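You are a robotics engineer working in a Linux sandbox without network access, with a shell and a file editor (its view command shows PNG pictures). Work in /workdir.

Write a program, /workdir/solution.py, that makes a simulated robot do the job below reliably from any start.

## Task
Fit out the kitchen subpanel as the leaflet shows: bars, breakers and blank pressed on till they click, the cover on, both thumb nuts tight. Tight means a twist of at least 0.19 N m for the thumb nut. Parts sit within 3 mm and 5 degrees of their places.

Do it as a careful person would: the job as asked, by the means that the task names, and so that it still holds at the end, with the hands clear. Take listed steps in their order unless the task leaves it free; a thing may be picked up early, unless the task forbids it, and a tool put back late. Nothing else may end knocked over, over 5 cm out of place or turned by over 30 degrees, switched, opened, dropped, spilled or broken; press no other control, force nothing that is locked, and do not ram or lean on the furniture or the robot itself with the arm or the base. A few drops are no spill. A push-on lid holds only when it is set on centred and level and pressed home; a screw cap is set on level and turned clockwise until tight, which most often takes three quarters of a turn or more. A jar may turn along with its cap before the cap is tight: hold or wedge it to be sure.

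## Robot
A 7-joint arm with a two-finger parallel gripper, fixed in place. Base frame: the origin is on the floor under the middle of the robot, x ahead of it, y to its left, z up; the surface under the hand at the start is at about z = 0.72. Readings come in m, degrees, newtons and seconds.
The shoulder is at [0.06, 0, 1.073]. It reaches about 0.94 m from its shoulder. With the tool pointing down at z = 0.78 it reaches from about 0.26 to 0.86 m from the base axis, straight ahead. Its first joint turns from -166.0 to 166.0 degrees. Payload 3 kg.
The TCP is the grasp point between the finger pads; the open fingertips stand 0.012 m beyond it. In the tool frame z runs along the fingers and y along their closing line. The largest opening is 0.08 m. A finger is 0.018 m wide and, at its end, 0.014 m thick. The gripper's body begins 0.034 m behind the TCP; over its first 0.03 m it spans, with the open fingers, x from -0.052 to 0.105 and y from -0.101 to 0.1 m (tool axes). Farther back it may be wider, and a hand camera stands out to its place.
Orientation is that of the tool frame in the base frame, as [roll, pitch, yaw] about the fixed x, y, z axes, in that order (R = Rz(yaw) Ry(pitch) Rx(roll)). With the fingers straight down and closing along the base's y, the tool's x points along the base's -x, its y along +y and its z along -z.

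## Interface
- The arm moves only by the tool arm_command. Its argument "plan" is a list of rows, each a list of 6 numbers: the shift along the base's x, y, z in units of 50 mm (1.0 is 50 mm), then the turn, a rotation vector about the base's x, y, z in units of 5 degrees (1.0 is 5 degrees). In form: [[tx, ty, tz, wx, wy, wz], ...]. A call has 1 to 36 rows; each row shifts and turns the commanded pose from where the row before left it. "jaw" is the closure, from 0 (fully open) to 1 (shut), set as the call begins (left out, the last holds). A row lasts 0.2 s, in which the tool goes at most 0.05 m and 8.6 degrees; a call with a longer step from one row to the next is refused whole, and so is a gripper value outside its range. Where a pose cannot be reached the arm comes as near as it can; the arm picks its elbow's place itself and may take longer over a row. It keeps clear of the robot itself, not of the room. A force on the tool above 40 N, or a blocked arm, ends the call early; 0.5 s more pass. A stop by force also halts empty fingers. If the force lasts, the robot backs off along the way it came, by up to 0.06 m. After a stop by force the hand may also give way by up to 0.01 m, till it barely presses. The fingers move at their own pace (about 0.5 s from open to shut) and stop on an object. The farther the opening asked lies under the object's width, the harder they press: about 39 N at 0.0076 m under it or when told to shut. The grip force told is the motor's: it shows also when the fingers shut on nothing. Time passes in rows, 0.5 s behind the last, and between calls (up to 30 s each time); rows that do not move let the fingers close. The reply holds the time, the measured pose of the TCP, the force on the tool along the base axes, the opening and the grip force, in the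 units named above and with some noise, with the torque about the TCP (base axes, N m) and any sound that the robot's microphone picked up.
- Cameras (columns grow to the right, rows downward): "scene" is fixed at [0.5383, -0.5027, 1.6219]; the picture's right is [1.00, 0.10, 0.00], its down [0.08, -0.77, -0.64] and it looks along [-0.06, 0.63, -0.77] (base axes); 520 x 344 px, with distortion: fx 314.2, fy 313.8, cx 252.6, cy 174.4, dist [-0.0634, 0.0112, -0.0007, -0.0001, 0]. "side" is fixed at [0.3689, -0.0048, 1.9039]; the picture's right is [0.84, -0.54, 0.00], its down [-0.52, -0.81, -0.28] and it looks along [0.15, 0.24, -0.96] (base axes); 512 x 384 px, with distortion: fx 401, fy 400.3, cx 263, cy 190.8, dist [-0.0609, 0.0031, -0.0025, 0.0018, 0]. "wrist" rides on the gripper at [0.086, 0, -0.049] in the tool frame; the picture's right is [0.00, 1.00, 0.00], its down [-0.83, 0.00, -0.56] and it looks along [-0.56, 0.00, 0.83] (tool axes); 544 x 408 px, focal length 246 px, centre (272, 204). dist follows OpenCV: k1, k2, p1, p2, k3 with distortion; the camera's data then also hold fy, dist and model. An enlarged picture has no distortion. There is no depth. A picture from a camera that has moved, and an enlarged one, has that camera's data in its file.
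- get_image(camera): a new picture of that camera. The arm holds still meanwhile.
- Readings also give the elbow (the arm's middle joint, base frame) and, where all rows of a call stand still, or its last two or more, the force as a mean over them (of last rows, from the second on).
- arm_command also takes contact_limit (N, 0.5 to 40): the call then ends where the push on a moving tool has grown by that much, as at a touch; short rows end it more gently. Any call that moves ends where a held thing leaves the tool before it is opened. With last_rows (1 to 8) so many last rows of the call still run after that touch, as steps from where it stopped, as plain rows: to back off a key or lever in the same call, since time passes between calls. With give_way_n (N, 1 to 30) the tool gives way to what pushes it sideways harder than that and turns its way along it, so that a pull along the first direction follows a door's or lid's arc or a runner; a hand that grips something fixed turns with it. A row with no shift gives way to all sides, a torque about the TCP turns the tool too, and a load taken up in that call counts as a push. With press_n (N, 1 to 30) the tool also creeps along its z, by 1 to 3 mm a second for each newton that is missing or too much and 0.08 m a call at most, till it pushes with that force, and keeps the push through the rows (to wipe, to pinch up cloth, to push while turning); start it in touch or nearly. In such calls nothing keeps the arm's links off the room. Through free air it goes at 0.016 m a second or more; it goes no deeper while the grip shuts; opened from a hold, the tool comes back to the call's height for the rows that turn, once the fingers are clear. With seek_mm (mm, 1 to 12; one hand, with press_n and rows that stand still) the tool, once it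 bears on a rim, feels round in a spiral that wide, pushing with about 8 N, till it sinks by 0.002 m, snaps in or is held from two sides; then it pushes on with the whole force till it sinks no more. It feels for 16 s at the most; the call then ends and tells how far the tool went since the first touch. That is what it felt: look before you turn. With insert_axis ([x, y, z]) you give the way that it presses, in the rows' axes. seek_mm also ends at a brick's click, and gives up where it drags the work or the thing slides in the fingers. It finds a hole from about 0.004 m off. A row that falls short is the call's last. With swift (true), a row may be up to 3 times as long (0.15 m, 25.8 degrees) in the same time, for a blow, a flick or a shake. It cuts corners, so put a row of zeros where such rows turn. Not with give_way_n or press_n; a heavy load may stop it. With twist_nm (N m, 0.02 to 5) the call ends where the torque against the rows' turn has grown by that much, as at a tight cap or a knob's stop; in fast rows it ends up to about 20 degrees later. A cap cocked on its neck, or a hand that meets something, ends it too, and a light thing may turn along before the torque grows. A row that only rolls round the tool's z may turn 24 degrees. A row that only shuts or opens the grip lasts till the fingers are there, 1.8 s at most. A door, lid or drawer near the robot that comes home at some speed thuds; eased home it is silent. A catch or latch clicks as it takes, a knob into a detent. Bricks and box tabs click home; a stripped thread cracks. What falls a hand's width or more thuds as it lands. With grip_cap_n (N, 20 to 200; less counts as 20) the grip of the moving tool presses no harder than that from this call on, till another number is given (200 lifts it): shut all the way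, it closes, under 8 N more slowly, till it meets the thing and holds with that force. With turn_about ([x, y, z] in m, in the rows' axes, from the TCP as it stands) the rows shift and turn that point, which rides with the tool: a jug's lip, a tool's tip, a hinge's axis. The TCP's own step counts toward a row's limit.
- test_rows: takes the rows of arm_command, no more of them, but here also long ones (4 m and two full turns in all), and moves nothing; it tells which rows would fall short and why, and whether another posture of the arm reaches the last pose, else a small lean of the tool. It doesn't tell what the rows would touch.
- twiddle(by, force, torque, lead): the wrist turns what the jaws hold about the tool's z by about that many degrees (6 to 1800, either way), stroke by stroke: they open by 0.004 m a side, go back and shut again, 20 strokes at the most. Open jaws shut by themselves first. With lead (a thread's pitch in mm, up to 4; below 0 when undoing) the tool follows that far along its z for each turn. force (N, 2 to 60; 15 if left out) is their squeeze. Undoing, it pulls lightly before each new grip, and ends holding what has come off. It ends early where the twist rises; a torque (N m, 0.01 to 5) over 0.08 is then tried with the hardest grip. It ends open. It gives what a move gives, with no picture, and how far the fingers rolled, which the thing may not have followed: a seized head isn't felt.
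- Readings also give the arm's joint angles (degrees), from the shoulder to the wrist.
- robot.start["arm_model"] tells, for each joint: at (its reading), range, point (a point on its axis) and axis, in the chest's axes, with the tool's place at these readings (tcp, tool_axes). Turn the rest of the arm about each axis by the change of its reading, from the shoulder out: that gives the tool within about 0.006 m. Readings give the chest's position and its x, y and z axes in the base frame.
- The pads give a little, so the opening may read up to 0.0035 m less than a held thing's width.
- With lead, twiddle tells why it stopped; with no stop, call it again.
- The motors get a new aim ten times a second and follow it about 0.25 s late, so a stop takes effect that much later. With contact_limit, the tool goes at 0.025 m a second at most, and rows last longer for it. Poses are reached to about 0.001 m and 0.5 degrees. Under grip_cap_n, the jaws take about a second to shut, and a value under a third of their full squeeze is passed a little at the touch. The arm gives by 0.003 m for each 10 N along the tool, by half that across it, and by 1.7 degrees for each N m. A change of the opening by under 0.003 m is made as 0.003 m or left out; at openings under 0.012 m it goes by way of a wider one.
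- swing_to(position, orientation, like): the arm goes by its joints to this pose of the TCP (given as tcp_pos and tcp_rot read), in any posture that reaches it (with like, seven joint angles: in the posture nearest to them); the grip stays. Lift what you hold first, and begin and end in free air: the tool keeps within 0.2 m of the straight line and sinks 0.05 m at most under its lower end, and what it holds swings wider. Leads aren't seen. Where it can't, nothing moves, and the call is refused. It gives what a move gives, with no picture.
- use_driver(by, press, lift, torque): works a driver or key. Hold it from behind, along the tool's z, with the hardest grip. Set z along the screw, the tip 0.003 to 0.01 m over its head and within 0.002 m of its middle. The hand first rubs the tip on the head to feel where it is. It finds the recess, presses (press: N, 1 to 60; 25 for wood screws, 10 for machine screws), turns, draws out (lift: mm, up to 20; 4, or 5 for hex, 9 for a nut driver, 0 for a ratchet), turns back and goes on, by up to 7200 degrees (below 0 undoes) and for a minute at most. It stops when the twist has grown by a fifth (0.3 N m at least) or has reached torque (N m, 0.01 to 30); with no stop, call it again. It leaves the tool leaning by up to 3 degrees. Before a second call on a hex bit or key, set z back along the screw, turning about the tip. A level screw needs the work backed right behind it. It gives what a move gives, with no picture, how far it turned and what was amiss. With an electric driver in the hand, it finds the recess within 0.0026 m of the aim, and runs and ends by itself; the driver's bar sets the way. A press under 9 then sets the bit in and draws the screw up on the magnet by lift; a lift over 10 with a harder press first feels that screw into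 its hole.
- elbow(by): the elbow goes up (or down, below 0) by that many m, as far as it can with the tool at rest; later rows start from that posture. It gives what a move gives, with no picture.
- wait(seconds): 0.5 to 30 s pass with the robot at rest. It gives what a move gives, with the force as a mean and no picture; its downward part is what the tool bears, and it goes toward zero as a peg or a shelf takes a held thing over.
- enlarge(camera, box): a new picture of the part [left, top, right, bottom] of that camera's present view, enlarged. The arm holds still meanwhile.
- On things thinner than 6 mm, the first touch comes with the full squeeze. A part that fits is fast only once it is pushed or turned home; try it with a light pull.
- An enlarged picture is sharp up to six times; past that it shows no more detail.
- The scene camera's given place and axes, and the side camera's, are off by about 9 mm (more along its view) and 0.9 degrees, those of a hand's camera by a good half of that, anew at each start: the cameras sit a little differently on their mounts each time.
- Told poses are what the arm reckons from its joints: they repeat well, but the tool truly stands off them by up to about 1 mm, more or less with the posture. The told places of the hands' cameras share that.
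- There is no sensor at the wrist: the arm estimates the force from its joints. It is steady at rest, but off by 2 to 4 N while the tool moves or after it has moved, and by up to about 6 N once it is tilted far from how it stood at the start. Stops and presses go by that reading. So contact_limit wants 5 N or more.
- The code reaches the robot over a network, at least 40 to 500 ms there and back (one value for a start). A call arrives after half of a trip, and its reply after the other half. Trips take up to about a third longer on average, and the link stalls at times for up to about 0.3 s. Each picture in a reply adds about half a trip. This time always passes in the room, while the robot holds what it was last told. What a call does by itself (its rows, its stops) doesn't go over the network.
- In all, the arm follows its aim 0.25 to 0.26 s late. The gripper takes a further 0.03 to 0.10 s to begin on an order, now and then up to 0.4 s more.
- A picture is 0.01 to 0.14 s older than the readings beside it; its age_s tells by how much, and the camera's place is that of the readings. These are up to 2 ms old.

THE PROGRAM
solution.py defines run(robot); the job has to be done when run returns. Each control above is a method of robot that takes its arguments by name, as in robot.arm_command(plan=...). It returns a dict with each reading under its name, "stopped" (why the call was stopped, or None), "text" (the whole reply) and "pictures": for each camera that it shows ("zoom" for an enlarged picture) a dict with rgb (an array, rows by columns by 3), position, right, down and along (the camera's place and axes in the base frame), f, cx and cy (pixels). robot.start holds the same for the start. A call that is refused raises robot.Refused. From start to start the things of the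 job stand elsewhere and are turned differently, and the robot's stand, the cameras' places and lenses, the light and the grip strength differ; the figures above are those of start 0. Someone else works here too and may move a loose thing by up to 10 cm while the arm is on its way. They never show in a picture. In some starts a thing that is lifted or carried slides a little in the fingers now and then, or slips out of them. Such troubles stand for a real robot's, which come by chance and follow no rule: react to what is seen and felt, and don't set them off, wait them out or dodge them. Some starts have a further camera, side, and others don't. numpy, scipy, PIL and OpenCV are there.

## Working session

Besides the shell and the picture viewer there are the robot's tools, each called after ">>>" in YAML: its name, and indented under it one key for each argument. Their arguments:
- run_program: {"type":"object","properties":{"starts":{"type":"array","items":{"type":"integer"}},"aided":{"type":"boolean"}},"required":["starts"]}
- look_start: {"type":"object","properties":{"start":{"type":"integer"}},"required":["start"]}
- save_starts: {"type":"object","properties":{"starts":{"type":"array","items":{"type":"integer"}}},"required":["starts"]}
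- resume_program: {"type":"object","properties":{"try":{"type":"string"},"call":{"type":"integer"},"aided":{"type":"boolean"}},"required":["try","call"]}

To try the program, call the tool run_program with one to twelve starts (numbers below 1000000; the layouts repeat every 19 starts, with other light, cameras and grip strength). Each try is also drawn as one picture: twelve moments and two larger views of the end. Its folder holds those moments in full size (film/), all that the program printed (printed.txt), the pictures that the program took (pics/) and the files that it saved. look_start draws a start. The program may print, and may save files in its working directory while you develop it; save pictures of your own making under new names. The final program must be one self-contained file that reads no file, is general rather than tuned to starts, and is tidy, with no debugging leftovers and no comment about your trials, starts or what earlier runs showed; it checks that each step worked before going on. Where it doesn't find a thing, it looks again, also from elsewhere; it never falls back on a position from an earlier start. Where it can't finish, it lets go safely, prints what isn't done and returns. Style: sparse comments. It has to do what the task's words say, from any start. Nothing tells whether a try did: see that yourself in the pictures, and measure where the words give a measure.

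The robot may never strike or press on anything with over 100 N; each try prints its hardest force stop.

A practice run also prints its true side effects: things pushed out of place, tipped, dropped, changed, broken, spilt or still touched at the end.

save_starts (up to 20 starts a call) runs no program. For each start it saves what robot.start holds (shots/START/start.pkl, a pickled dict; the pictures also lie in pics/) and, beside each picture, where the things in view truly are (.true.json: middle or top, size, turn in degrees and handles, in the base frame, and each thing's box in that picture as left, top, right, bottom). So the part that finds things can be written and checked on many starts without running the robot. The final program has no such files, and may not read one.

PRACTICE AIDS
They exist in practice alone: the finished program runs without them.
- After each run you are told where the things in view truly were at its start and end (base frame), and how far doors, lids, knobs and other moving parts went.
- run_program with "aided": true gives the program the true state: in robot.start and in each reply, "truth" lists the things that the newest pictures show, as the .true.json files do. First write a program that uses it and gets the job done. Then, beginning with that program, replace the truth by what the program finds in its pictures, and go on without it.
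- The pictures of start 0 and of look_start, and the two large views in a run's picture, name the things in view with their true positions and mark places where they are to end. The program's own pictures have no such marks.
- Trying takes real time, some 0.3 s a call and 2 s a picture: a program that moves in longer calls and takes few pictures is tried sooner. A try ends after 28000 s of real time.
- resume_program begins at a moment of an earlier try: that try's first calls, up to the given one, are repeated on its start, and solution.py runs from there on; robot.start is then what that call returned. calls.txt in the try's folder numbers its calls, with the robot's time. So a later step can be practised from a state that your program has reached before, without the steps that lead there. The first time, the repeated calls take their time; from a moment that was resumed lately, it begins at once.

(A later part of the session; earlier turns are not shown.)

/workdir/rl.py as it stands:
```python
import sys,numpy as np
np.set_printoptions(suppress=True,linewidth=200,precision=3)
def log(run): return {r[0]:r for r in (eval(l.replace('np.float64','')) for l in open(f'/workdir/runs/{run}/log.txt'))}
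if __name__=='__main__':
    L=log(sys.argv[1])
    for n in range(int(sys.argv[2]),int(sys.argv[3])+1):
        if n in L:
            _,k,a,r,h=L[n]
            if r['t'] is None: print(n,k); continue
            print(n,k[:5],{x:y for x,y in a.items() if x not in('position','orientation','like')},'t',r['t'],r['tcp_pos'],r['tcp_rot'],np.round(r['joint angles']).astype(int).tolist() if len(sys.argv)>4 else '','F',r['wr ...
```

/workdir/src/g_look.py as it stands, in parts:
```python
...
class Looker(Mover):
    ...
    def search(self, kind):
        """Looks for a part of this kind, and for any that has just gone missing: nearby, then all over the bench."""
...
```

>>> run_program:
  starts: [38,39,40,41,42,43,44,45,46,47,48,49]

```text
start 38: the program ran to its end; ended at 1561 s after 930 calls; force stops 0; side effects: none; picture: runs/039_start38/film.png
truly, at the start (base frame, m): subpanel cover middle [0.798, 0.002, 0.737], turned -57.0 degrees; neutral bar middle [0.277, 0.646, 0.728], turned -178.0 degrees; ground bar middle [0.174, 0.471, 0.728], turned -140.0 degrees; double breaker middle [0.545, 0.647, 0.745], turned -55.0 degrees; red breaker middle [0.62, 0.386, 0.754], turned 37.0 degrees; blue breaker middle [0.455, 0.519, 0.732], turned 157.0 degrees; yellow breaker middle [0.375, 0.183, 0.732], turned -106.0 degrees; yellow breaker middle [0.573, 0.489, 0.732], turned 165.0 degrees; red breaker middle [0.133, 0.593, 0.732], turned 142.0 degrees; blue breaker middle [0.256, 0.349, 0.732], turned -147.0 degrees; thumb nut middle [0.188, 0.385, 0.728], turned 110.0 degrees; thumb nut middle [0.53, 0.075, 0.728], turned -146.0 degrees; filler blank middle [0.368, 0.381, 0.732], turned 126.0 degrees
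truly, at the end (base frame, m): subpanel cover middle [0.545, 0.262, 0.805], turned -45.0 degrees; neutral bar middle [0.595, 0.312, 0.746], turned 135.0 degrees; ground bar middle [0.494, 0.211, 0.746], turned -45.0 degrees; double breaker middle [0.481, 0.325, 0.776], turned -45.0 degrees; red breaker middle [0.508, 0.298, 0.776], turned -45.0 degrees; blue breaker middle [0.526, 0.28, 0.776], turned -45.0 degrees; yellow breaker middle [0.563, 0.243, 0.776], turned -45.0 degrees; yellow breaker middle [0.581, 0.225, 0.776], turned -45.0 degrees; red breaker middle [0.599, 0.207, 0.776], turned -45.0 degrees; blue breaker middle [0.617, 0.189, 0.776], turned -45.0 degrees; thumb nut middle [0.447, 0.359, 0.799], turned -163.0 degrees; thumb nut middle [0.642, 0.164, 0.799], turned -65.0 degrees; filler blank middle [0.545, 0.262, 0.799], turned 135.0 degrees
Trouble: the arm did not arrive (the held thing left the tool; the commanded pose is now the measured one).
Trouble: the arm did not arrive (the held thing left the tool; the commanded pose is now the measured one).
Trouble: the thumb nut slipped out.
Trouble: the thumb nut slipped out.
Trouble: the thumb nut slipped out.
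The subpanel is fitted out.

start 39: the program ran to its end; ended at 1601 s after 870 calls; force stops 0; side effects: none; picture: runs/039_start39/film.png
truly, at the start (base frame, m): subpanel cover middle [0.604, -0.311, 0.737], turned -8.0 degrees; neutral bar middle [0.416, 0.361, 0.728], turned -6.0 degrees; ground bar middle [0.632, 0.406, 0.728], turned 122.0 degrees; double breaker middle [0.74, 0.396, 0.745], turned -64.0 degrees; red breaker middle [0.71, 0.274, 0.732], turned -117.0 degrees; blue breaker middle [0.487, 0.438, 0.732], turned 112.0 degrees; yellow breaker middle [0.33, 0.525, 0.732], turned -132.0 degrees; yellow breaker middle [0.591, 0.298, 0.732], turned 23.0 degrees; red breaker middle [0.518, 0.583, 0.732], turned 58.0 degrees; blue breaker middle [0.341, 0.125, 0.732], turned -82.0 degrees; thumb nut middle [0.321, 0.236, 0.728], turned -142.0 degrees; thumb nut middle [0.397, -0.147, 0.728], turned -41.0 degrees; filler blank middle [0.414, 0.269, 0.732], turned 125.0 degrees
truly, at the end (base frame, m): subpanel cover middle [0.521, 0.051, 0.805], turned 90.0 degrees; neutral bar middle [0.592, 0.05, 0.746], turned 90.0 degrees; ground bar middle [0.448, 0.05, 0.746], turned 90.0 degrees; double breaker middle [0.52, 0.14, 0.776], turned -90.0 degrees; red breaker middle [0.52, -0.027, 0.776], turned -90.0 degrees; blue breaker middle [0.52, 0.076, 0.776], turned -90.0 degrees; yellow breaker middle [0.52, -0.002, 0.776], turned -90.0 degrees; yellow breaker middle [0.52, 0.024, 0.776], turned -90.0 degrees; red breaker middle [0.52, 0.102, 0.776], turned -90.0 degrees; blue breaker middle [0.52, -0.053, 0.776], turned -90.0 degrees; thumb nut middle [0.52, -0.088, 0.799], turned -78.0 degrees; thumb nut middle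 [0.52, 0.188, 0.799], turned 4.0 degrees; filler blank middle [0.521, 0.051, 0.799], turned -90.0 degrees
Trouble: the double breaker is not where it was.
Trouble: the arm did not arrive (stopped in row 24: the held thing left the tool; the commanded pose is now the measured one).
Trouble: the blue breaker slipped out.
Trouble: the arm did not arrive (the held thing left the tool; the commanded pose is now the measured one).
Trouble: the arm did not arrive (stopped in row 2: the held thing left the tool; the commanded pose is now the measured one).
Trouble: the red breaker slipped out.
The subpanel is fitted out.

start 40: the program ran to its end; ended at 1501 s after 900 calls; force stops 0; side effects: none; picture: runs/039_start40/film.png
truly, at the start (base frame, m): subpanel cover middle [0.599, -0.238, 0.737], turned 52.0 degrees; neutral bar middle [0.635, 0.335, 0.728], turned 158.0 degrees; ground bar middle [0.457, 0.679, 0.728], turned 113.0 degrees; double breaker middle [0.612, 0.403, 0.745], turned 110.0 degrees; red breaker middle [0.346, 0.3, 0.732], turned -175.0 degrees; blue breaker middle [0.487, 0.473, 0.732], turned 179.0 degrees; yellow breaker middle [0.368, 0.541, 0.732], turned 38.0 degrees; yellow breaker middle [0.336, 0.166, 0.732], turned 84.0 degrees; red breaker middle [0.621, 0.514, 0.732], turned -18.0 degrees; blue breaker middle [0.35, 0.434, 0.732], turned -76.0 degrees; thumb nut middle [0.489, 0.373, 0.728], turned -180.0 degrees; thumb nut middle [0.685, 0.235, 0.728], turned 105.0 degrees; filler blank middle [0.606, 0.639, 0.732], turned 143.0 degrees
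truly, at the end (base frame, m): subpanel cover middle [0.52, 0.15, 0.805], turned 90.0 degrees; neutral bar middle [0.592, 0.15, 0.746], turned -90.0 degrees; ground bar middle [0.448, 0.15, 0.746], turned 90.0 degrees; double breaker middle [0.52, 0.24, 0.776], turned -90.0 degrees; red breaker middle [0.52, 0.202, 0.776], turned -90.0 degrees; blue breaker middle [0.52, 0.176, 0.776], turned -90.0 degrees; yellow breaker middle [0.52, 0.124, 0.776], turned -90.0 degrees; yellow breaker middle [0.52, 0.098, 0.776], turned -90.0 degrees; red breaker middle [0.52, 0.073, 0.776], turned -90.0 degrees; blue breaker middle [0.52, 0.047, 0.776], turned -90.0 degrees; thumb nut middle [0.52, 0.012, 0.799], turned 96.0 degrees; thumb nut middle [0.52, 0.288, 0.799], turned 49.0 degrees; filler blank middle [0.52, 0.15, 0.799], turned 90.0 degrees; subpanel leaflet middle [0.84, 0.207, 0.853], turned -97.0 degrees
The subpanel is fitted out.

start 41: the program ran to its end; ended at 1489 s after 738 calls; force stops 0; side effects: none; picture: runs/039_start41/film.png
truly, at the start (base frame, m): subpanel cover middle [0.158, -0.606, 0.737], turned 53.0 degrees; neutral bar middle [0.556, 0.013, 0.728], turned -86.0 degrees; ground bar middle [0.683, -0.074, 0.728], turned -23.0 degrees; double breaker middle [0.673, -0.361, 0.745], turned -117.0 degrees; red breaker middle [0.411, -0.132, 0.754], turned 136.0 degrees; blue breaker middle [0.647, 0.142, 0.732], turned 107.0 degrees; yellow breaker middle [0.554, -0.218, 0.754], turned 35.0 degrees; yellow breaker middle [0.879, -0.138, 0.732], turned -91.0 degrees; red breaker middle [0.581, -0.115, 0.732], turned -1.0 degrees; blue breaker middle [0.779, 0.038, 0.732], turned 116.0 degrees; thumb nut middle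 [0.465, -0.009, 0.728], turned -49.0 degrees; thumb nut middle [0.198, -0.282, 0.728], turned 151.0 degrees; filler blank middle [0.625, -0.283, 0.732], turned 56.0 degrees
truly, at the end (base frame, m): subpanel cover middle [0.403, -0.333, 0.805], turned -135.0 degrees; neutral bar middle [0.454, -0.383, 0.746], turned 45.0 degrees; ground bar middle [0.352, -0.281, 0.746], turned -135.0 degrees; double breaker middle [0.467, -0.268, 0.776], turned -135.0 degrees; red breaker middle [0.44, -0.296, 0.776], turned -135.0 degrees; blue breaker middle [0.33, -0.405, 0.776], turned -135.0 degrees; yellow breaker middle [0.385, -0.351, 0.776], turned -135.0 degrees; yellow breaker middle [0.367, -0.369, 0.776], turned -135.0 degrees; red breaker middle [0.348, -0.387, 0.776], turned -135.0 degrees; blue breaker middle [0.421, -0.314, 0.776], turned -135.0 degrees; thumb nut middle [0.305, -0.43, 0.799], turned -161.0 degrees; thumb nut middle [0.501, -0.235, 0.799], turned -123.0 degrees; filler blank middle [0.403, -0.333, 0.799], turned 45.0 degrees
The subpanel is fitted out.

start 42: the program ran to its end; ended at 1343 s after 823 calls; force stops 0; side effects: none; picture: runs/039_start42/film.png
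truly, at the start (base frame, m): subpanel cover middle [0.661, -0.213, 0.737], turned 8.0 degrees; neutral bar middle [0.656, 0.597, 0.728], turned 25.0 degrees; ground bar middle [0.766, 0.443, 0.728], turned 0.0 degrees; double breaker middle [0.731, 0.363, 0.754], turned -94.0 degrees; red breaker middle [0.638, 0.336, 0.732], turned 116.0 degrees; blue breaker middle [0.619, 0.455, 0.732], turned -104.0 degrees; yellow breaker middle [0.451, 0.479, 0.732], turned -9.0 degrees; yellow breaker middle [0.522, 0.412, 0.732], turned -128.0 degrees; red breaker middle [0.417, 0.331, 0.732], turned -158.0 degrees; blue breaker middle [0.788, 0.221, 0.732], turned 33.0 degrees; thumb nut middle [0.453, 0.235, 0.728], turned 147.0 degrees; thumb nut middle [0.457, -0.029, 0.728], turned 167.0 degrees; filler blank middle [0.476, 0.606, 0.732], turned -103.0 degrees
truly, at the end (base frame, m): subpanel cover middle [0.62, 0.1, 0.805], turned 90.0 degrees; neutral bar middle [0.692, 0.1, 0.746], turned -90.0 degrees; ground bar middle [0.548, 0.1, 0.746], turned -90.0 degrees; double breaker middle [0.62, 0.19, 0.776], turned -90.0 degrees; red breaker middle [0.62, 0.152, 0.776], turned -90.0 degrees; blue breaker middle [0.62, -0.003, 0.776], turned -90.0 degrees; yellow breaker middle [0.62, 0.048, 0.776], turned -90.0 degrees; yellow breaker middle [0.62, 0.074, 0.776], turned -90.0 degrees; red breaker middle [0.62, 0.023, 0.776], turned -90.0 degrees; blue breaker middle [0.62, 0.126, 0.776], turned -90.0 degrees; thumb nut middle [0.62, 0.238, 0.799], turned -28.0 degrees; thumb nut middle [0.62, -0.038, 0.799], turned -73.0 degrees; filler blank middle [0.62, 0.1, 0.799], turned -90.0 degrees
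The subpanel is fitted out.

start 43: the program ran to its end; ended at 1864 s after 902 calls; force stops 0; side effects: none; picture: runs/039_start43/film.png
truly, at the start (base frame, m): subpanel cover middle [0.781, 0.167, 0.737], turned 137.0 degrees; neutral bar middle [-0.001, 0.564, 0.728], turned -63.0 degrees; ground bar middle [-0.022, 0.49, 0.728], turned -45.0 degrees; double breaker middle [0.152, 0.738, 0.745], turned -76.0 degrees; red breaker middle [0.276, 0.606, 0.732], turned -32.0 degrees; blue breaker middle [0.198, 0.272, 0.732], turned -56.0 degrees; yellow breaker middle [0.225, 0.508, 0.732], turned -90.0 degrees; yellow breaker middle [0.114, 0.439, 0.732], turned -56.0 degrees; red breaker middle [0.083, 0.62, 0.732], turned 133.0 degrees; blue breaker middle [0.337, 0.791, 0.732], turned 53.0 degrees; thumb nut middle [0.347, 0.194, 0.728], turned -26.0 degrees; thumb nut middle [0.205, 0.389, 0.728], turned 162.0 degrees; filler blank middle [0.481, 0.518, 0.732], turned 119.0 degrees
truly, at the end (base frame, m): subpanel cover middle [0.403, 0.333, 0.805], turned -45.0 degrees; neutral bar middle [0.454, 0.383, 0.746], turned -45.0 degrees; ground bar middle [0.352, 0.281, 0.746], turned 135.0 degrees; double breaker middle [0.339, 0.396, 0.776], turned -45.0 degrees; red breaker middle [0.367, 0.369, 0.776], turned -45.0 degrees; blue breaker middle [0.476, 0.259, 0.776], turned -45.0 degrees; yellow breaker middle [0.44, 0.296, 0.776], turned -45.0 degrees; yellow breaker middle [0.421, 0.314, 0.776], turned -45.0 degrees; red breaker middle [0.458, 0.278, 0.776], turned -45.0 degrees; blue breaker middle [0.385, 0.351, 0.776], turned -46.0 degrees; thumb nut middle [0.501, 0.235, 0.799], turned -77.0 degrees; thumb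 nut middle [0.305, 0.43, 0.799], turned 62.0 degrees; filler blank middle [0.403, 0.333, 0.799], turned 134.0 degrees
The subpanel is fitted out.

start 44: the program ran to its end; ended at 1344 s after 747 calls; force stops 0; side effects: none; picture: runs/039_start44/film.png
truly, at the start (base frame, m): subpanel cover middle [0.883, 0.058, 0.737], turned 81.0 degrees; neutral bar middle [0.218, 0.635, 0.728], turned -127.0 degrees; ground bar middle [0.26, 0.54, 0.728], turned 99.0 degrees; double breaker middle [0.421, 0.539, 0.745], turned 178.0 degrees; red breaker middle [0.593, 0.471, 0.732], turned 30.0 degrees; blue breaker middle [0.385, 0.66, 0.732], turned -157.0 degrees; yellow breaker middle [0.199, 0.4, 0.732], turned 59.0 degrees; yellow breaker middle [0.39, 0.387, 0.754], turned -52.0 degrees; red breaker middle [0.115, 0.544, 0.732], turned 30.0 degrees; blue breaker middle [0.293, 0.333, 0.732], turned 177.0 degrees; thumb nut middle [0.413, 0.159, 0.728], turned -144.0 degrees; thumb nut middle [0.361, 0.434, 0.728], turned -122.0 degrees; filler blank middle [0.418, 0.795, 0.732], turned 139.0 degrees
truly, at the end (base frame, m): subpanel cover middle [0.545, 0.262, 0.805], turned 135.0 degrees; neutral bar middle [0.595, 0.312, 0.746], turned 135.0 degrees; ground bar middle [0.494, 0.211, 0.746], turned 135.0 degrees; double breaker middle [0.481, 0.325, 0.776], turned -45.0 degrees; red breaker middle [0.599, 0.207, 0.776], turned -45.0 degrees; blue breaker middle [0.526, 0.28, 0.776], turned -45.0 degrees; yellow breaker middle [0.581, 0.225, 0.776], turned -45.0 degrees; yellow breaker middle [0.563, 0.243, 0.776], turned -45.0 degrees; red breaker middle [0.508, 0.298, 0.776], turned -45.0 degrees; blue breaker middle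 [0.617, 0.189, 0.776], turned -45.0 degrees; thumb nut middle [0.447, 0.359, 0.799], turned -25.0 degrees; thumb nut middle [0.642, 0.164, 0.799], turned 25.0 degrees; filler blank middle [0.545, 0.262, 0.799], turned -45.0 degrees
The subpanel is fitted out.

start 45: the program ran to its end; ended at 1532 s after 842 calls; force stops 0; side effects: none; picture: runs/039_start45/film.png
truly, at the start (base frame, m): subpanel cover middle [0.814, -0.093, 0.737], turned 35.0 degrees; neutral bar middle [0.198, 0.527, 0.728], turned -47.0 degrees; ground bar middle [0.161, 0.487, 0.728], turned -56.0 degrees; double breaker middle [0.351, 0.654, 0.745], turned 44.0 degrees; red breaker middle [0.117, 0.405, 0.732], turned -166.0 degrees; blue breaker middle [0.31, 0.533, 0.732], turned 133.0 degrees; yellow breaker middle [0.342, 0.368, 0.732], turned 70.0 degrees; yellow breaker middle [0.417, 0.479, 0.732], turned -58.0 degrees; red breaker middle [0.254, 0.277, 0.732], turned -78.0 degrees; blue breaker middle [0.457, 0.404, 0.732], turned 161.0 degrees; thumb nut middle [0.655, 0.038, 0.728], turned 120.0 degrees; thumb nut middle [0.418, 0.323, 0.728], turned 139.0 degrees; filler blank middle [0.483, 0.618, 0.732], turned 22.0 degrees
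truly, at the end (base frame, m): subpanel cover middle [0.545, 0.191, 0.805], turned 135.0 degrees; neutral bar middle [0.595, 0.242, 0.746], turned -45.0 degrees; ground bar middle [0.494, 0.14, 0.746], turned -45.0 degrees; double breaker middle [0.481, 0.255, 0.776], turned -45.0 degrees; red breaker middle [0.508, 0.227, 0.776], turned -45.0 degrees; blue breaker middle [0.526, 0.209, 0.776], turned -45.0 degrees; yellow breaker middle [0.563, 0.173, 0.776], turned -45.0 degrees; yellow breaker middle [0.581, 0.154, 0.776], turned -46.0 degrees; red breaker middle [0.599, 0.136, 0.776], turned -45.0 degrees; blue breaker middle [0.617, 0.118, 0.776], turned -45.0 degrees; thumb nut middle [0.642, 0.093, 0.799], turned 103.0 degrees; thumb nut middle [0.447, 0.288, 0.799], turned 78.0 degrees; filler blank middle [0.545, 0.191, 0.799], turned -45.0 degrees
Trouble: the red breaker slipped out.
Trouble: the yellow breaker slipped out.
Trouble: the thumb nut slipped out.
The subpanel is fitted out.

start 46: the program ran to its end; ended at 1337 s after 782 calls; force stops 0; side effects: none; picture: runs/039_start46/film.png
truly, at the start (base frame, m): subpanel cover middle [0.769, 0.06, 0.737], turned 27.0 degrees; neutral bar middle [0.295, 0.776, 0.728], turned 11.0 degrees; ground bar middle [0.207, 0.564, 0.728], turned 70.0 degrees; double breaker middle [0.327, 0.501, 0.745], turned 74.0 degrees; red breaker middle [0.559, 0.493, 0.732], turned 27.0 degrees; blue breaker middle [0.081, 0.424, 0.732], turned -131.0 degrees; yellow breaker middle [0.057, 0.627, 0.732], turned -23.0 degrees; yellow breaker middle [0.345, 0.631, 0.732], turned -169.0 degrees; red breaker middle [0.264, 0.294, 0.732], turned -24.0 degrees; blue breaker middle [0.256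, 0.428, 0.732], turned 51.0 degrees; thumb nut middle [0.655, 0.346, 0.728], turned 7.0 degrees; thumb nut middle [0.184, 0.38, 0.728], turned -76.0 degrees; filler blank middle [0.148, 0.728, 0.732], turned -130.0 degrees
truly, at the end (base frame, m): subpanel cover middle [0.474, 0.332, 0.805], turned 135.0 degrees; neutral bar middle [0.525, 0.383, 0.746], turned -45.0 degrees; ground bar middle [0.423, 0.281, 0.746], turned 135.0 degrees; double breaker middle [0.41, 0.396, 0.776], turned -45.0 degrees; red breaker middle [0.437, 0.369, 0.776], turned -45.0 degrees; blue breaker middle [0.547, 0.259, 0.776], turned -45.0 degrees; yellow breaker middle [0.51, 0.296, 0.776], turned -45.0 degrees; yellow breaker middle [0.492, 0.314, 0.776], turned -45.0 degrees; red breaker middle [0.529, 0.277, 0.776], turned -45.0 degrees; blue breaker middle [0.456, 0.35, 0.776], turned -45.0 degrees; thumb nut middle [0.376, 0.43, 0.799], turned 82.0 degrees; thumb nut middle [0.571, 0.235, 0.799], turned 13.0 degrees; filler blank middle [0.474, 0.332, 0.799], turned -45.0 degrees
Trouble: the yellow breaker is not where it was.
The subpanel is fitted out.

start 47: the program ran to its end; ended at 1471 s after 791 calls; force stops 0; side effects: none; picture: runs/039_start47/film.png
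truly, at the start (base frame, m): subpanel cover middle [0.909, 0.026, 0.737], turned 122.0 degrees; neutral bar middle [0.233, 0.43, 0.728], turned -41.0 degrees; ground bar middle [0.307, 0.49, 0.728], turned 71.0 degrees; double breaker middle [0.554, 0.524, 0.745], turned -57.0 degrees; red breaker middle [0.306, 0.635, 0.732], turned -143.0 degrees; blue breaker middle [0.534, 0.684, 0.732], turned 144.0 degrees; yellow breaker middle [0.398, 0.355, 0.732], turned -162.0 degrees; yellow breaker middle [0.461, 0.443, 0.732], turned -101.0 degrees; red breaker middle [0.417, 0.576, 0.732], turned -20.0 degrees; blue breaker middle [0.317, 0.388, 0.754], turned -41.0 degrees; thumb nut middle [0.562, 0.113, 0.728], turned 138.0 degrees; thumb nut middle [0.43, 0.209, 0.728], turned 118.0 degrees; filler blank middle [0.389, 0.715, 0.732], turned 136.0 degrees
truly, at the end (base frame, m): subpanel cover middle [0.615, 0.261, 0.805], turned -45.0 degrees; neutral bar middle [0.666, 0.312, 0.746], turned 135.0 degrees; ground bar middle [0.564, 0.211, 0.746], turned 135.0 degrees; double breaker middle [0.551, 0.325, 0.776], turned -45.0 degrees; red breaker middle [0.579, 0.298, 0.776], turned -45.0 degrees; blue breaker middle [0.688, 0.189, 0.776], turned -45.0 degrees; yellow breaker middle [0.633, 0.243, 0.776], turned -44.0 degrees; yellow breaker middle [0.652, 0.225, 0.776], turned -45.0 degrees; red breaker middle [0.67, 0.207, 0.776], turned -45.0 degrees; blue breaker middle [0.597, 0.28, 0.776], turned -45.0 degrees; thumb nut middle [0.518, 0.359, 0.799], turned -27.0 degrees; thumb nut middle [0.713, 0.164, 0.799], turned -132.0 degrees; filler blank middle [0.615, 0.261, 0.799], turned 135.0 degrees
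Trouble: the ground bar is not where it was.
The subpanel is fitted out.

start 48: the program ran to its end; ended at 1716 s after 1060 calls; force stops 0; side effects: none; picture: runs/039_start48/film.png
truly, at the start (base frame, m): subpanel cover middle [0.678, 0.117, 0.737], turned -141.0 degrees; neutral bar middle [-0.062, 0.589, 0.728], turned -166.0 degrees; ground bar middle [0.05, 0.539, 0.73], turned 34.0 degrees; double breaker middle [0.506, 0.515, 0.745], turned 78.0 degrees; red breaker middle [0.29, 0.501, 0.754], turned -61.0 degrees; blue breaker middle [0.199, 0.506, 0.732], turned 160.0 degrees; yellow breaker middle [0.332, 0.675, 0.732], turned 38.0 degrees; yellow breaker middle [0.087, 0.718, 0.732], turned -80.0 degrees; red breaker middle [0.114, 0.445, 0.754], turned -41.0 degrees; blue breaker middle [0.17, 0.403, 0.732], turned 161.0 degrees; thumb nut middle [0.255, 0.231, 0.728], turned 11.0 degrees; thumb nut middle [0.363, 0.175, 0.728], turned 123.0 degrees; filler blank middle [0.216, 0.627, 0.732], turned 93.0 degrees
truly, at the end (base frame, m): subpanel cover middle [0.403, 0.333, 0.805], turned -45.0 degrees; neutral bar middle [0.454, 0.383, 0.746], turned 135.0 degrees; ground bar middle [0.352, 0.281, 0.746], turned -45.0 degrees; double breaker middle [0.339, 0.396, 0.776], turned -45.0 degrees; red breaker middle [0.458, 0.278, 0.776], turned -45.0 degrees; blue breaker middle [0.385, 0.351, 0.776], turned -45.0 degrees; yellow breaker middle [0.44, 0.296, 0.776], turned -45.0 degrees; yellow breaker middle [0.421, 0.314, 0.776], turned -45.0 degrees; red breaker middle [0.367, 0.369, 0.776], turned -45.0 degrees; blue breaker middle [0.476, 0.259, 0.776], turned -45.0 degrees; thumb nut middle [0.305, 0.43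, 0.799], turned -147.0 degrees; thumb nut middle [0.501, 0.235, 0.799], turned -122.0 degrees; filler blank middle [0.403, 0.333, 0.799], turned 135.0 degrees
Trouble: the ground bar slipped out.
Trouble: the arm did not arrive (stopped in row 1: the held thing left the tool; the commanded pose is now the measured one).
Trouble: the arm did not arrive (the held thing left the tool; the commanded pose is now the measured one).
Trouble: the double breaker slipped out.
Trouble: the blue breaker slipped out.
Trouble: the arm did not arrive (the held thing left the tool; the commanded pose is now the measured one).
Trouble: the arm did not arrive (stopped in row 3: the held thing left the tool; the commanded pose is now the measured one).
Trouble: the yellow breaker is not where it was.
Trouble: the arm did not arrive (stopped in row 2: the held thing left the tool; the commanded pose is now the measured one).
The subpanel is fitted out.

start 49: the program ran to its end; ended at 1665 s after 842 calls; force stops 1, the hardest at 53 N; side effects: none; picture: runs/039_start49/film.png
truly, at the start (base frame, m): subpanel cover middle [0.777, 0.106, 0.737], turned 102.0 degrees; neutral bar middle [0.257, 0.717, 0.73], turned 49.0 degrees; ground bar middle [0.04, 0.645, 0.728], turned -68.0 degrees; double breaker middle [0.435, 0.536, 0.745], turned -109.0 degrees; red breaker middle [0.094, 0.74, 0.732], turned -28.0 degrees; blue breaker middle [-0.078, 0.618, 0.732], turned 172.0 degrees; yellow breaker middle [0.201, 0.473, 0.732], turned -17.0 degrees; yellow breaker middle [0.0, 0.514, 0.732], turned -12.0 degrees; red breaker middle [0.307, 0.617, 0.732], turned -55.0 degrees; blue breaker middle [0.127, 0.566, 0.732], turned 151.0 degrees; thumb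 nut middle [0.089, 0.486, 0.728], turned -150.0 degrees; thumb nut middle [0.22, 0.289, 0.728], turned -61.0 degrees; filler blank middle [0.315, 0.82, 0.732], turned -129.0 degrees
truly, at the end (base frame, m): subpanel cover middle [0.403, 0.332, 0.805], turned 135.0 degrees; neutral bar middle [0.454, 0.383, 0.746], turned -45.0 degrees; ground bar middle [0.352, 0.281, 0.746], turned -45.0 degrees; double breaker middle [0.339, 0.396, 0.776], turned -45.0 degrees; red breaker middle [0.367, 0.369, 0.776], turned -45.0 degrees; blue breaker middle [0.476, 0.259, 0.776], turned -45.0 degrees; yellow breaker middle [0.44, 0.296, 0.776], turned -45.0 degrees; yellow breaker middle [0.421, 0.314, 0.776], turned -45.0 degrees; red breaker middle [0.458, 0.278, 0.776], turned -45.0 degrees; blue breaker middle [0.385, 0.351, 0.776], turned -45.0 degrees; thumb nut middle [0.501, 0.235, 0.799], turned 100.0 degrees; thumb nut middle [0.305, 0.43, 0.799], turned 65.0 degrees; filler blank middle [0.403, 0.332, 0.799], turned 134.0 degrees
Trouble: the arm did not arrive (the held thing left the tool; the commanded pose is now the measured one).
Trouble: the yellow breaker slipped out.
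Trouble: the arm did not arrive (stopped in row 3: the held thing left the tool; the commanded pose is now the measured one).
The subpanel is fitted out.
```

```bash
cd /workdir
grep -c EXC runs/039_*/trace.txt | tr '\n' ' '; echo; grep -h cpu runs/039_*/trace.txt | grep MB | tr '\n' ';'; echo; grep -n "force" runs/039_start49/log.txt | grep -i "above\|force on\|stopped.: .[a-z ]*force" | cut -c1-520 | head; grep -n '!!' runs/039_start49/trace.txt
```

```text
runs/039_start38/trace.txt:0 runs/039_start39/trace.txt:0 runs/039_start40/trace.txt:0 runs/039_start41/trace.txt:0 runs/039_start42/trace.txt:0 runs/039_start43/trace.txt:0 runs/039_start44/trace.txt:0 runs/039_start45/trace.txt:0 runs/039_start46/trace.txt:0 runs/039_start47/trace.txt:0 runs/039_start48/trace.txt:0 runs/039_start49/trace.txt:0 
cpu 133 MB 225;cpu 137 MB 221;cpu 104 MB 302;cpu 84 MB 221;cpu 101 MB 220;cpu 80 MB 221;cpu 87 MB 226;cpu 109 MB 225;cpu 83 MB 219;cpu 92 MB 226;cpu 195 MB 223;cpu 110 MB 221;
92:(92, 'arm_command', {'plan': 20, 'contact_limit': 6}, {'t': 193.0, 'tcp_pos': [0.3524, 0.2808, 0.761], 'tcp_rot': [179.6, -0.3, -45.2], 'joint angles': [43.3, 20.8, 0.1, 152.1, -2.5, 7.5, -88.9], 'wrist_force': [-0.3, -0.9, -0.9], 'wrist_torque': [0.19, -0.12, -0.06], 'finger_gap': 0.0111, 'stopped': "stopped in row 18: the force on the tool changed by as much as was asked; the commanded pose now lies on the row's line, as far along as the tool got"}, [])
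119:(119, 'arm_command', {'plan': 20, 'contact_limit': 6}, {'t': 247.2, 'tcp_pos': [0.4536, 0.3829, 0.7606], 'tcp_rot': [179.7, -0.5, -44.9], 'joint angles': [42.1, 33.0, 1.8, 124.9, -4.0, 22.4, -87.8], 'wrist_force': [0.2, -1.2, -1.5], 'wrist_torque': [0.15, -0.11, -0.09], 'finger_gap': 0.0111, 'stopped': "stopped in row 18: the force on the tool changed by as much as was asked; the commanded pose now lies on the row's line, as far along as the tool got"}, [])
161:(161, 'arm_command', {'plan': 12, 'contact_limit': 6}, {'t': 323.9, 'tcp_pos': [0.3386, 0.3953, 0.81], 'tcp_rot': [-179.8, -0.7, 134.6], 'joint angles': [53.3, 18.9, 1.4, 140.0, 0.7, 21.3, 99.3], 'wrist_force': [-0.6, -1.0, -3.0], 'wrist_torque': [0.16, -0.2, -0.04], 'finger_gap': 0.0438, 'stopped': "stopped in row 6: the force on the tool changed by as much as was asked; the commanded pose now lies on the row's line, as far along as the tool got"}, [])
165:(165, 'arm_command', {'plan': 3, 'jaw': 0.35250000000000004}, {'t': 337.7, 'tcp_pos': [0.3384, 0.3952, 0.7999], 'tcp_rot': [-179.0, -0.1, 135.0], 'joint angles': [54.0, 20.5, 0.7, 139.2, -0.1, 21.2, 99.8], 'wrist_force': [-0.1, -0.5, -0.4], 'wrist_torque': [0.15, -0.07, -0.16], 'finger_gap': 0.0486, 'stopped': 'stopped in row 1: the force on the tool passed its limit at 53 N (the readings are from after the stop); the commanded pose is now the measured one'}, [])
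242:(242, 'arm_command', {'plan': 12, 'contact_limit': 6}, {'t': 490.1, 'tcp_pos': [0.3675, 0.3672, 0.8006], 'tcp_rot': [-179.9, -1.2, 134.3], 'joint angles': [48.1, 19.9, 1.8, 140.6, 1.6, 19.5, 93.9], 'wrist_force': [1.8, -0.5, -1.7], 'wrist_torque': [0.04, -0.15, 0.04], 'finger_gap': 0.0438, 'stopped': "stopped in row 11: the force on the tool changed by as much as was asked; the commanded pose now lies on the row's line, as far along as the tool got"}, [])
282:(282, 'arm_command', {'plan': 12, 'contact_limit': 6}, {'t': 567.9, 'tcp_pos': [0.3839, 0.3508, 0.8009], 'tcp_rot': [-179.8, -0.5, -45.6], 'joint angles': [48.3, 19.7, -0.9, 141.0, -0.6, 19.1, -86.5], 'wrist_force': [-0.7, -1.1, -1.0], 'wrist_torque': [0.28, -0.17, 0.03], 'finger_gap': 0.0435, 'stopped': "stopped in row 12: the force on the tool changed by as much as was asked; the commanded pose now lies on the row's line, as far along as the tool got"}, [])
323:(324, 'arm_command', {'plan': 4, 'contact_limit': 6}, {'t': 652.2, 'tcp_pos': [0.0574, 0.5961, 0.7808], 'tcp_rot': [179.3, -70.1, -19.6], 'joint angles': [116.8, 62.6, -14.6, 77.4, -38.6, 91.4, -37.7], 'wrist_force': [-1.6, -1.2, -0.8], 'wrist_torque': [0.09, -0.24, 0.27], 'finger_gap': 0.0441, 'stopped': "stopped in row 4: the force on the tool changed by as much as was asked; the commanded pose now lies on the row's line, as far along as the tool got"}, [])
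344:(345, 'arm_command', {'plan': 12, 'contact_limit': 6}, {'t': 688.1, 'tcp_pos': [0.4215, 0.313, 0.8008], 'tcp_rot': [-179.9, -0.5, 135.0], 'joint angles': [40.5, 19.8, 0.3, 140.7, 1.0, 19.6, 84.9], 'wrist_force': [0.0, -1.1, -2.0], 'wrist_torque': [0.29, -0.1, -0.02], 'finger_gap': 0.0435, 'stopped': "stopped in row 11: the force on the tool changed by as much as was asked; the commanded pose now lies on the row's line, as far along as the tool got"}, [])
405:(406, 'arm_command', {'plan': 12, 'contact_limit': 6}, {'t': 797.2, 'tcp_pos': [0.4397, 0.2948, 0.8009], 'tcp_rot': [-179.9, -0.7, 135.1], 'joint angles': [37.4, 20.0, 0.4, 140.2, 1.5, 20.0, 81.2], 'wrist_force': [-0.5, -2.0, 0.6], 'wrist_torque': [0.27, -0.15, -0.06], 'finger_gap': 0.0435, 'stopped': "stopped in row 11: the force on the tool changed by as much as was asked; the commanded pose now lies on the row's line, as far along as the tool got"}, [])
463:(464, 'arm_command', {'plan': 12, 'contact_limit': 6}, {'t': 903.9, 'tcp_pos': [0.4576, 0.2767, 0.801], 'tcp_rot': [-179.8, -1.0, 135.1], 'joint angles': [34.3, 20.5, 0.5, 139.3, 2.3, 20.7, 77.6], 'wrist_force': [0.0, -2.4, -1.4], 'wrist_torque': [0.21, -0.11, 0.05], 'finger_gap': 0.0435, 'stopped': "stopped in row 11: the force on the tool changed by as much as was asked; the commanded pose now lies on the row's line, as far along as the tool got"}, [])
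43:  !! the arm did not arrive (the held thing left the tool; the commanded pose is now the measured one) n198
72:  !! the yellow breaker slipped out n298
157:  !! the arm did not arrive (stopped in row 3: the held thing left the tool; the commanded pose is now the measured one) n676
```

```bash
cd /workdir && for s in 38 39 40 41 42 43 44 45 46 47 48 49; do echo "== $s"; awk '/^thumb nut/{if(l)print l; l=""} /stroke/{l=$0} END{print l}' runs/039_start$s/trace.txt | cut -c1-120; done
```

```text
== 38
  stroke [48 38 23 17 -2 39 76 50 34 52] [22 20 17 13  8  4  4  8 14 18] n774
  stroke [  4   0 -10  27  53  55  55  38  29  28] [17 13  7  4  4 10 14 18 19 20] n887
== 39
  stroke [44 34 26 16 13 19  0  2 -9 31] [15 18 21 21 21 18 15 12  6  3] n727
  stroke [ 18  16  15  -8  -5 -11  -8  53  42  49] [21 21 21 18 15  9  3  3  9 12] n844
== 40
  stroke [ 31  27  26   7   8  12  -2  -4 -12  36] [14 17 20 20 20 17 15 10  4  3] n704
  stroke [ 48  41  27  13   7  -9 -12 -20  19  56] [16 19 20 20 19 17 14  7  3  4] n857
== 41
  stroke [ 15   9 -15 -10 -22 -32   5  44  32  32] [19 22 19 16 13 10  3  3 10 13] n576
  stroke [  0 -15 -14 -37 -18  22  39  36  29  27] [19 16 13 10  3  3  6 13 16 19] n691
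== 42
  stroke [ 16   4   8  -5 -13  -8  31  19  27  10] [23 21 19 16 10  5  7 12 16 19] n664
  stroke [  2  -5 -12 -17 -17   2  44  30  25  25] [23 21 17 14  8  5  7 10 16 19] n797
== 43
  stroke [ 11  -2  -3 -23 -23   3  24  19  21  19] [22 20 19 14  8  5  5  9 15 19] n717
  stroke [ 14   1  -7 -11 -13 -22  15  24  17  17] [22 21 19 16 11  5  5  5 10 15] n858
== 44
  stroke [ 30   3 -22  -4 -13  39  32  34  20  23] [21 19 14 10  5  5 10 14 18 21] n568
  stroke [-10   5  44  58  36  36  35  37  20   4] [10  5  5  5  6 13 16 19 21 22] n705
== 45
  stroke [ 2 11 56 43 37 21 26 32 18  8] [ 9  4  4  9 15 18 20 23 23 20] n664
  stroke [ 27  23  15  13   7 -12  15  55  53  39] [23 23 20 18 15  9  4  4  9 15] n815
== 46
  stroke [30 59 48 38 35 41 22 24 22  2] [ 5  6 12 16 19 22 22 22 20 18] n643
  stroke [24 28 26 13 12  3 18 59 56 37] [22 22 20 19 15 11  5  5 11 16] n755
== 47
  stroke [32 23 22 10 -3 37 63 39 39 37] [21 21 18 15  9  6  6 12 18 21] n630
  stroke [50 26 39 28  9  7  4  0 -2 44] [15 18 21 21 21 21 18 15  9  6] n764
== 48
  stroke [-23   3  33  20  27  18  19  13   2  -5] [ 8  5  5 10 15 18 22 22 22 18] n921
  stroke [ -2  15   5 -19 -21 -25 -11  41  35  18] [22 22 22 18 13  8  5  5 12 15] n1033
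== 49
  stroke [  8   8 -14 -12  10  58  52  23  38  33] [21 18 15  9  3  3  9 15 18 21] n663
  stroke [ 32  24  25  10  -4  -9 -12  24  46  50] [21 21 21 18 15 12  6  3  6  9] n796
```

View /workdir/runs/039_start49/film.png

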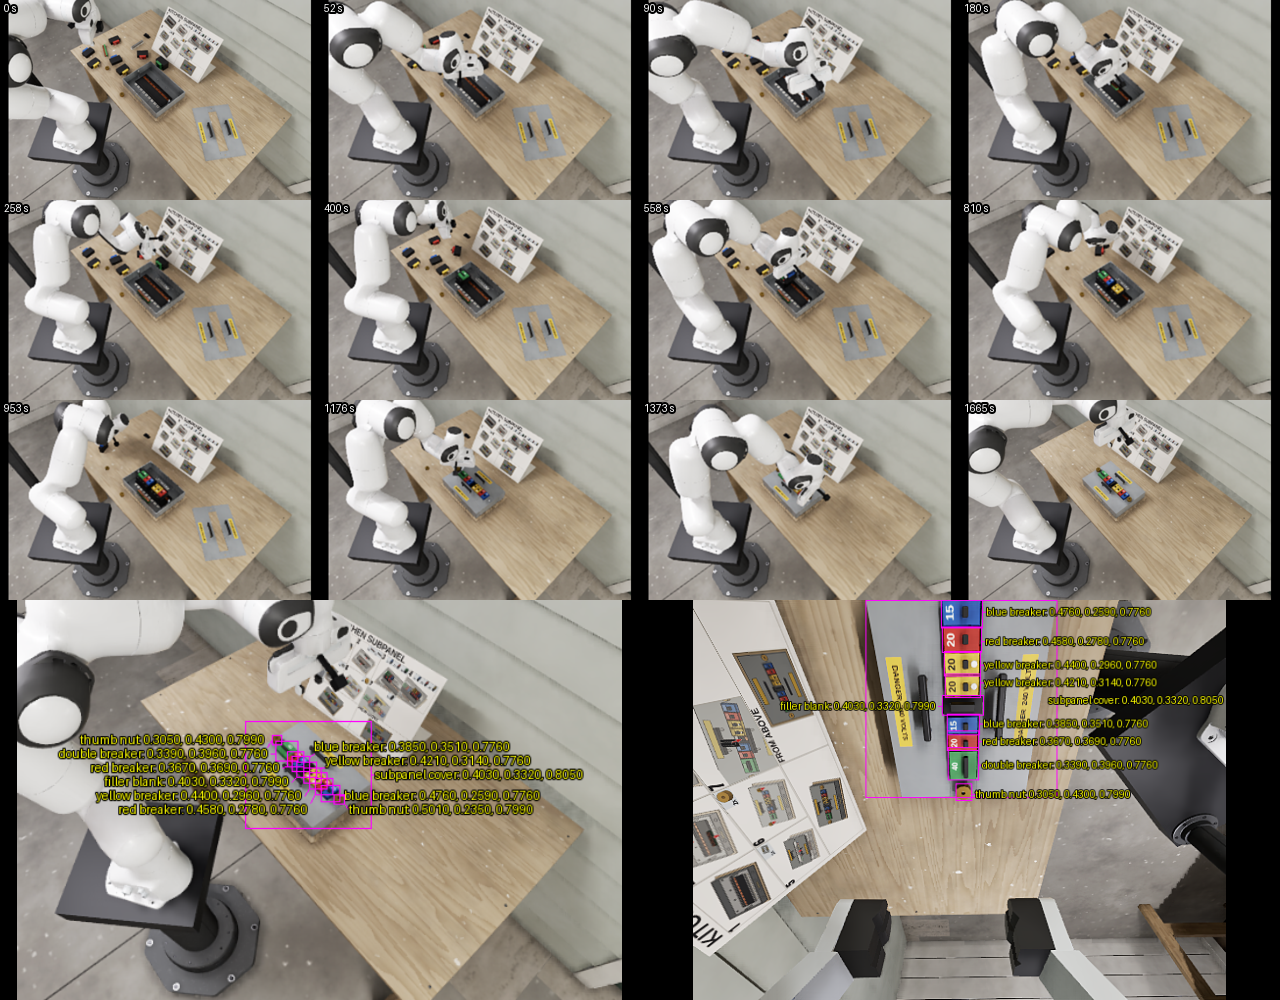

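```bash
cd /workdir && python3 rl.py 039_start49 158 168 | cut -c1-260; sed -n 22,34p runs/039_start49/trace.txt; grep -B12 -m2 "^thumb nut\|^blank" runs/039_start43/trace.txt | grep -c stroke; grep stroke runs/039_start43/trace.txt | cut -c1-100
```

```text
158 arm_c {'plan': 3, 'contact_limit': 8} t 320.0 [0.3404, 0.3941, 0.8132] [-179.8, -0.7, 135.1]  F [-1.6, -1.6, -3.2] Mz 0.0 gap 0.0438  
159 get_image
160 arm_c {'plan': 2} t 321.9 [0.3383, 0.3949, 0.8136] [-179.8, -0.7, 134.6]  F [-0.9, -0.8, -3.9] Mz -0.04 gap 0.0438  
161 arm_c {'plan': 12, 'contact_limit': 6} t 323.9 [0.3386, 0.3953, 0.81] [-179.8, -0.7, 134.6]  F [-0.6, -1.0, -3.0] Mz -0.04 gap 0.0438 stopped in row 6: the force on the tool changed by as much as was aske 
162 arm_c {'plan': 6, 'press_n': 12, 'insert_axis': [0, 0, -1], 'seek_mm': 4} t 332.6 [0.34, 0.397, 0.8013] [-178.6, 0.0, 135.0]  F [0.4, -2.0, -2.1] Mz -0.07 gap 0.0438 stopped in row 6: it sank and bears again, or is held from two sides;  
163 arm_c {'plan': 6, 'press_n': 12, 'insert_axis': [0, 0, -1]} t 334.7 [0.3396, 0.3955, 0.7995] [-179.2, -0.1, 134.9]  F [-5.6, -10.8, 9.8] Mz 0.13 gap 0.0438  ['heard: snap']
164 arm_c {'plan': 1} t 335.8 [0.3396, 0.3955, 0.7995] [-179.2, -0.1, 135.0]  F [-4.8, -9.7, 4.8] Mz 0.06 gap 0.0438  
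165 arm_c {'plan': 3, 'jaw': 0.35250000000000004} t 337.7 [0.3384, 0.3952, 0.7999] [-179.0, -0.1, 135.0]  F [-0.1, -0.5, -0.4] Mz -0.16 gap 0.0486 stopped in row 1: the force on the tool passed its limit at 53 N (the  
166 arm_c {'plan': 7} t 340.0 [0.338, 0.3941, 0.8802] [-179.1, -0.1, 135.0]  F [-0.4, -1.9, -2.4] Mz -0.1 gap 0.0486  
167 swing {} t 342.4 [0.3297, 0.5787, 0.8446] [179.7, -34.0, 120.1]  F [-0.1, -0.6, -2.1] Mz -0.09 gap 0.0486  
168 get_image
checkpoint 2 123
double breaker
  inspect True dou [-121.  167.] rest2 n126
  take tilt 13 w 44.0 gap 44.1 grip 37.3 F -2.8 n134
  set_down tilt 76 ag 0.88 inhand [-2.4 -0.2  1.9 -0.   0.6 -0.2] n143
  inspect True dou [-401.  167.] rest0 n146
  take tilt 0 w 44.0 gap 43.8 grip 36.6 F -4.5 n153
  sight hand 0.80 [ 0.1 -0.3  1.5 -0.4 -0.5 -0.1] panel 0.72 [-0.2 -0.1  0. ] n157
  sight hand 0.82 [ 0.3 -0.2  1.4 -0.3 -0.4 -0.3] panel 0.74 [-0.2 -0.4  0. ] n159
  lower_to touch 9.6 n161
  press 12 z 801.3 F 4.25 snaps 2 pops 0 n162
  press 12 z 799.5 F 8.56 snaps 3 pops 0 n163
checkpoint 3 166
5
  stroke [-11  -9  -9  -8 -13 -16  -6 -12 -13  -9] [81 81 81 81 81 81 81 81 81 81] n669
  stroke [-16 -13 -16 -15  -1  -9 -17  -6 -16 -13] [21 21 21 21 21 21 21 21 21 21] n681
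  stroke [-14 -21 -13  -6 -12  -5  -6 -15 -23 -23] [20 20 20 20 20 20 20 19 16 11] n693
  stroke [ 1 14 26 15 28 42 44 44 24 20] [ 4  4  4  4  4  5  8 12 16 19] n705
  stroke [ 11  -2  -3 -23 -23   3  24  19  21  19] [22 20 19 14  8  5  5  9 15 19] n717
  stroke [ -7  -5 -12 -15 -12 -16  -8  -8  -9 -16] [78 78 78 78 78 78 78 78 78 78] n798
  stroke [-14 -10 -19 -13 -10  -2 -11 -15 -14  -9] [4 4 4 4 4 4 4 4 4 4] n810
  stroke [ -9 -12 -15  -3 -10 -12 -11 -10 -20 -14] [4 4 4 4 4 4 4 4 4 4] n822
  stroke [-12 -12 -13 -11 -21 -23 -27 -22 -13  -9] [4 4 4 4 4 4 4 4 4 4] n834
  stroke [-11   3  11  11  24  36  28  19  28  15] [ 8  8  6  6  6  6  8  9 14 19] n846
  stroke [ 14   1  -7 -11 -13 -22  15  24  17  17] [22 21 19 16 11  5  5  5 10 15] n858
```

```bash
cd /workdir && for s in 38 39 40 41 42 43 44 45 46 47 48 49; do echo -n "$s: "; awk '/^[a-z]/{k=substr($1,1,3)} /lower_to touch/{printf "%s %s | ", k, $3}' runs/039_start$s/trace.txt; echo; done
```

```text
38: gro 2.2 | neu 2.5 | dou 0.5 | red 0.9 | blu 0.6 | yel 0.8 | yel 0.7 | red 0.4 | blu 0.7 | cov -1.0 | thu 2.7 | thu 0.7 | bla 2.2 | 
39: gro 1.8 | neu 2.4 | dou 0.5 | red 0.6 | blu 0.6 | yel 0.6 | yel 0.6 | red 1.0 | blu 0.2 | cov -0.5 | thu -0.2 | thu 3.0 | bla 2.0 | 
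40: gro 2.1 | neu 2.4 | dou 0.4 | red 0.5 | blu 0.9 | yel 9.3 | yel 0.7 | red 0.8 | blu 0.4 | cov -1.0 | thu 0.4 | thu 3.3 | bla 1.5 | 
41: gro 2.2 | neu 2.1 | dou 0.6 | red 0.9 | blu 0.9 | yel 0.9 | yel 0.9 | red 0.6 | blu 0.9 | cov -0.4 | thu 2.5 | thu 3.1 | bla 5.1 | 
42: gro 1.6 | neu 1.8 | dou 0.6 | red 1.1 | blu 0.8 | yel 0.7 | yel 0.8 | red 1.6 | blu 0.6 | cov -0.7 | thu 0.2 | thu 0.3 | bla 3.2 | 
43: gro 2.2 | neu 8.2 | dou 0.6 | red 0.6 | blu 0.7 | yel 0.4 | yel 0.4 | red 0.5 | blu 0.3 | cov -0.7 | thu 3.2 | thu 0.4 | bla 2.0 | 
44: gro 8.0 | neu 2.7 | dou 0.5 | red 0.9 | blu 0.9 | yel 0.9 | yel 0.5 | red 0.6 | blu 1.0 | cov 0.3 | thu 0.2 | thu 2.5 | bla 3.7 | 
45: gro 2.6 | neu 0.5 | dou 0.6 | red 0.8 | blu 0.8 | yel 0.6 | yel 0.5 | red 0.8 | blu 0.9 | cov -0.4 | thu 0.2 | thu 0.4 | bla 1.7 | 
46: gro 7.3 | neu 2.3 | dou 0.6 | red 0.7 | blu 8.9 | yel 0.6 | yel 0.5 | red 0.2 | blu 0.7 | cov -0.6 | thu 0.2 | thu 0.1 | bla 2.1 | 
47: gro 2.5 | neu 2.2 | dou 0.8 | red 1.2 | blu 0.5 | yel 0.9 | yel 1.1 | red 1.4 | blu 0.7 | cov -1.0 | thu 0.1 | thu 0.2 | bla 3.6 | 
48: gro 8.1 | neu 7.5 | dou 0.5 | red 0.6 | blu 0.6 | yel 0.6 | yel 0.7 | red 0.5 | blu 0.8 | cov 0.4 | thu 1.5 | thu 3.3 | bla 2.9 | 
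49: gro 2.3 | neu 2.3 | dou 9.6 | red 0.6 | blu 0.8 | yel 0.7 | yel 0.6 | red 0.6 | blu 0.7 | cov -0.8 | thu 0.2 | thu 0.1 | bla 1.9 | 
```

```bash
cd /workdir && python3 - <<'EOF'
import glob,re
for f in sorted(glob.glob('runs/0[23]*_start*/log.txt')):
    L=open(f).read().splitlines()
    for i,l in enumerate(L):
        m=re.search(r'passed its limit at (\d+) N',l)
        if m:
            e=eval(l); p=eval(L[i-1]) if i else None
            print(f.split('/')[1],e[0],e[1],{k:(round(v,2) if isinstance(v,float) else v) for k,v in e[2].items() if k in('plan','jaw','contact_limit','press_n','seek_mm','give_way_n')},m.group(1),'z',e[3]['tcp_pos'][2],'gap',p[3]['finger_gap'],'->',e[3]['finger_gap'],'prevF',p[3]['wrist_force'])
EOF
```

```text
027_start1 464 arm_command {'plan': 6, 'press_n': 20} 40 z 0.7996 gap 0.0437 -> 0.0437 prevF [-0.2, -1.5, 10.1]
027_start10 97 arm_command {'plan': 5} 64 z 0.7653 gap 0.0189 -> 0.0189 prevF [1.7, 2.1, -0.6]
027_start10 98 arm_command {'plan': 3} 49 z 0.7655 gap 0.0189 -> 0.0186 prevF [2.4, 1.7, -2.7]
028_start11 423 arm_command {'plan': 6, 'press_n': 20} 40 z 0.7998 gap 0.0438 -> 0.0438 prevF [-4.1, -2.4, 11.4]
028_start12 600 arm_command {'plan': 4, 'contact_limit': 6} 40 z 0.7423 gap 0.0257 -> 0.0257 prevF [2.2, 1.1, 0.4]
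028_start4 320 arm_command {'plan': 6, 'press_n': 20} 40 z 0.7992 gap 0.0437 -> 0.0437 prevF [-2.7, -2.1, 11.7]
028_start6 264 arm_command {'plan': 6, 'press_n': 20} 40 z 0.7997 gap 0.0436 -> 0.0436 prevF [0.5, -3.6, 11.6]
028_start7 274 arm_command {'plan': 6, 'press_n': 20} 40 z 0.7995 gap 0.0437 -> 0.0437 prevF [-0.1, -1.6, 11.1]
028_start7 378 arm_command {'plan': 6, 'press_n': 20} 40 z 0.7996 gap 0.0437 -> 0.0437 prevF [-0.9, -2.2, 11.7]
031_start13 190 swing_to {} 40 z 0.8194 gap 0.0649 -> 0.0649 prevF [0.4, 0.9, -0.4]
031_start13 199 swing_to {} 40 z 0.8126 gap 0.0649 -> 0.0649 prevF [-2.0, 0.1, 1.4]
035_start5 304 arm_command {'plan': 3, 'jaw': 1.0} 59 z 0.7623 gap 0.0263 -> 0.0211 prevF [-1.8, -5.6, 8.6]
035_start5 369 arm_command {'plan': 3, 'jaw': 1.0} 62 z 0.7622 gap 0.0259 -> 0.0175 prevF [-0.9, -3.2, 8.1]
038_start1 423 arm_command {'plan': 3, 'contact_limit': 8} 40 z 0.8349 gap None -> 0.0435 prevF None
038_start1 612 arm_command {'plan': 3, 'contact_limit': 8} 40 z 0.8349 gap None -> 0.0435 prevF None
038_start8 876 arm_command {'plan': 2, 'contact_limit': 9} 40 z 0.8324 gap 0.0 -> 0.0 prevF [-0.1, 0.4, 1.8]
038_start8 914 arm_command {'plan': 4} 86 z 0.8254 gap 0.0252 -> 0.0052 prevF [0.2, 0.4, 1.1]
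038_start8 934 arm_command {'plan': 4} 68 z 0.8174 gap 0.0244 -> 0.0241 prevF [0.6, 0.9, 0.7]
039_start49 165 arm_command {'plan': 3, 'jaw': 0.35} 53 z 0.7999 gap 0.0438 -> 0.0486 prevF [-4.8, -9.7, 4.8]
```

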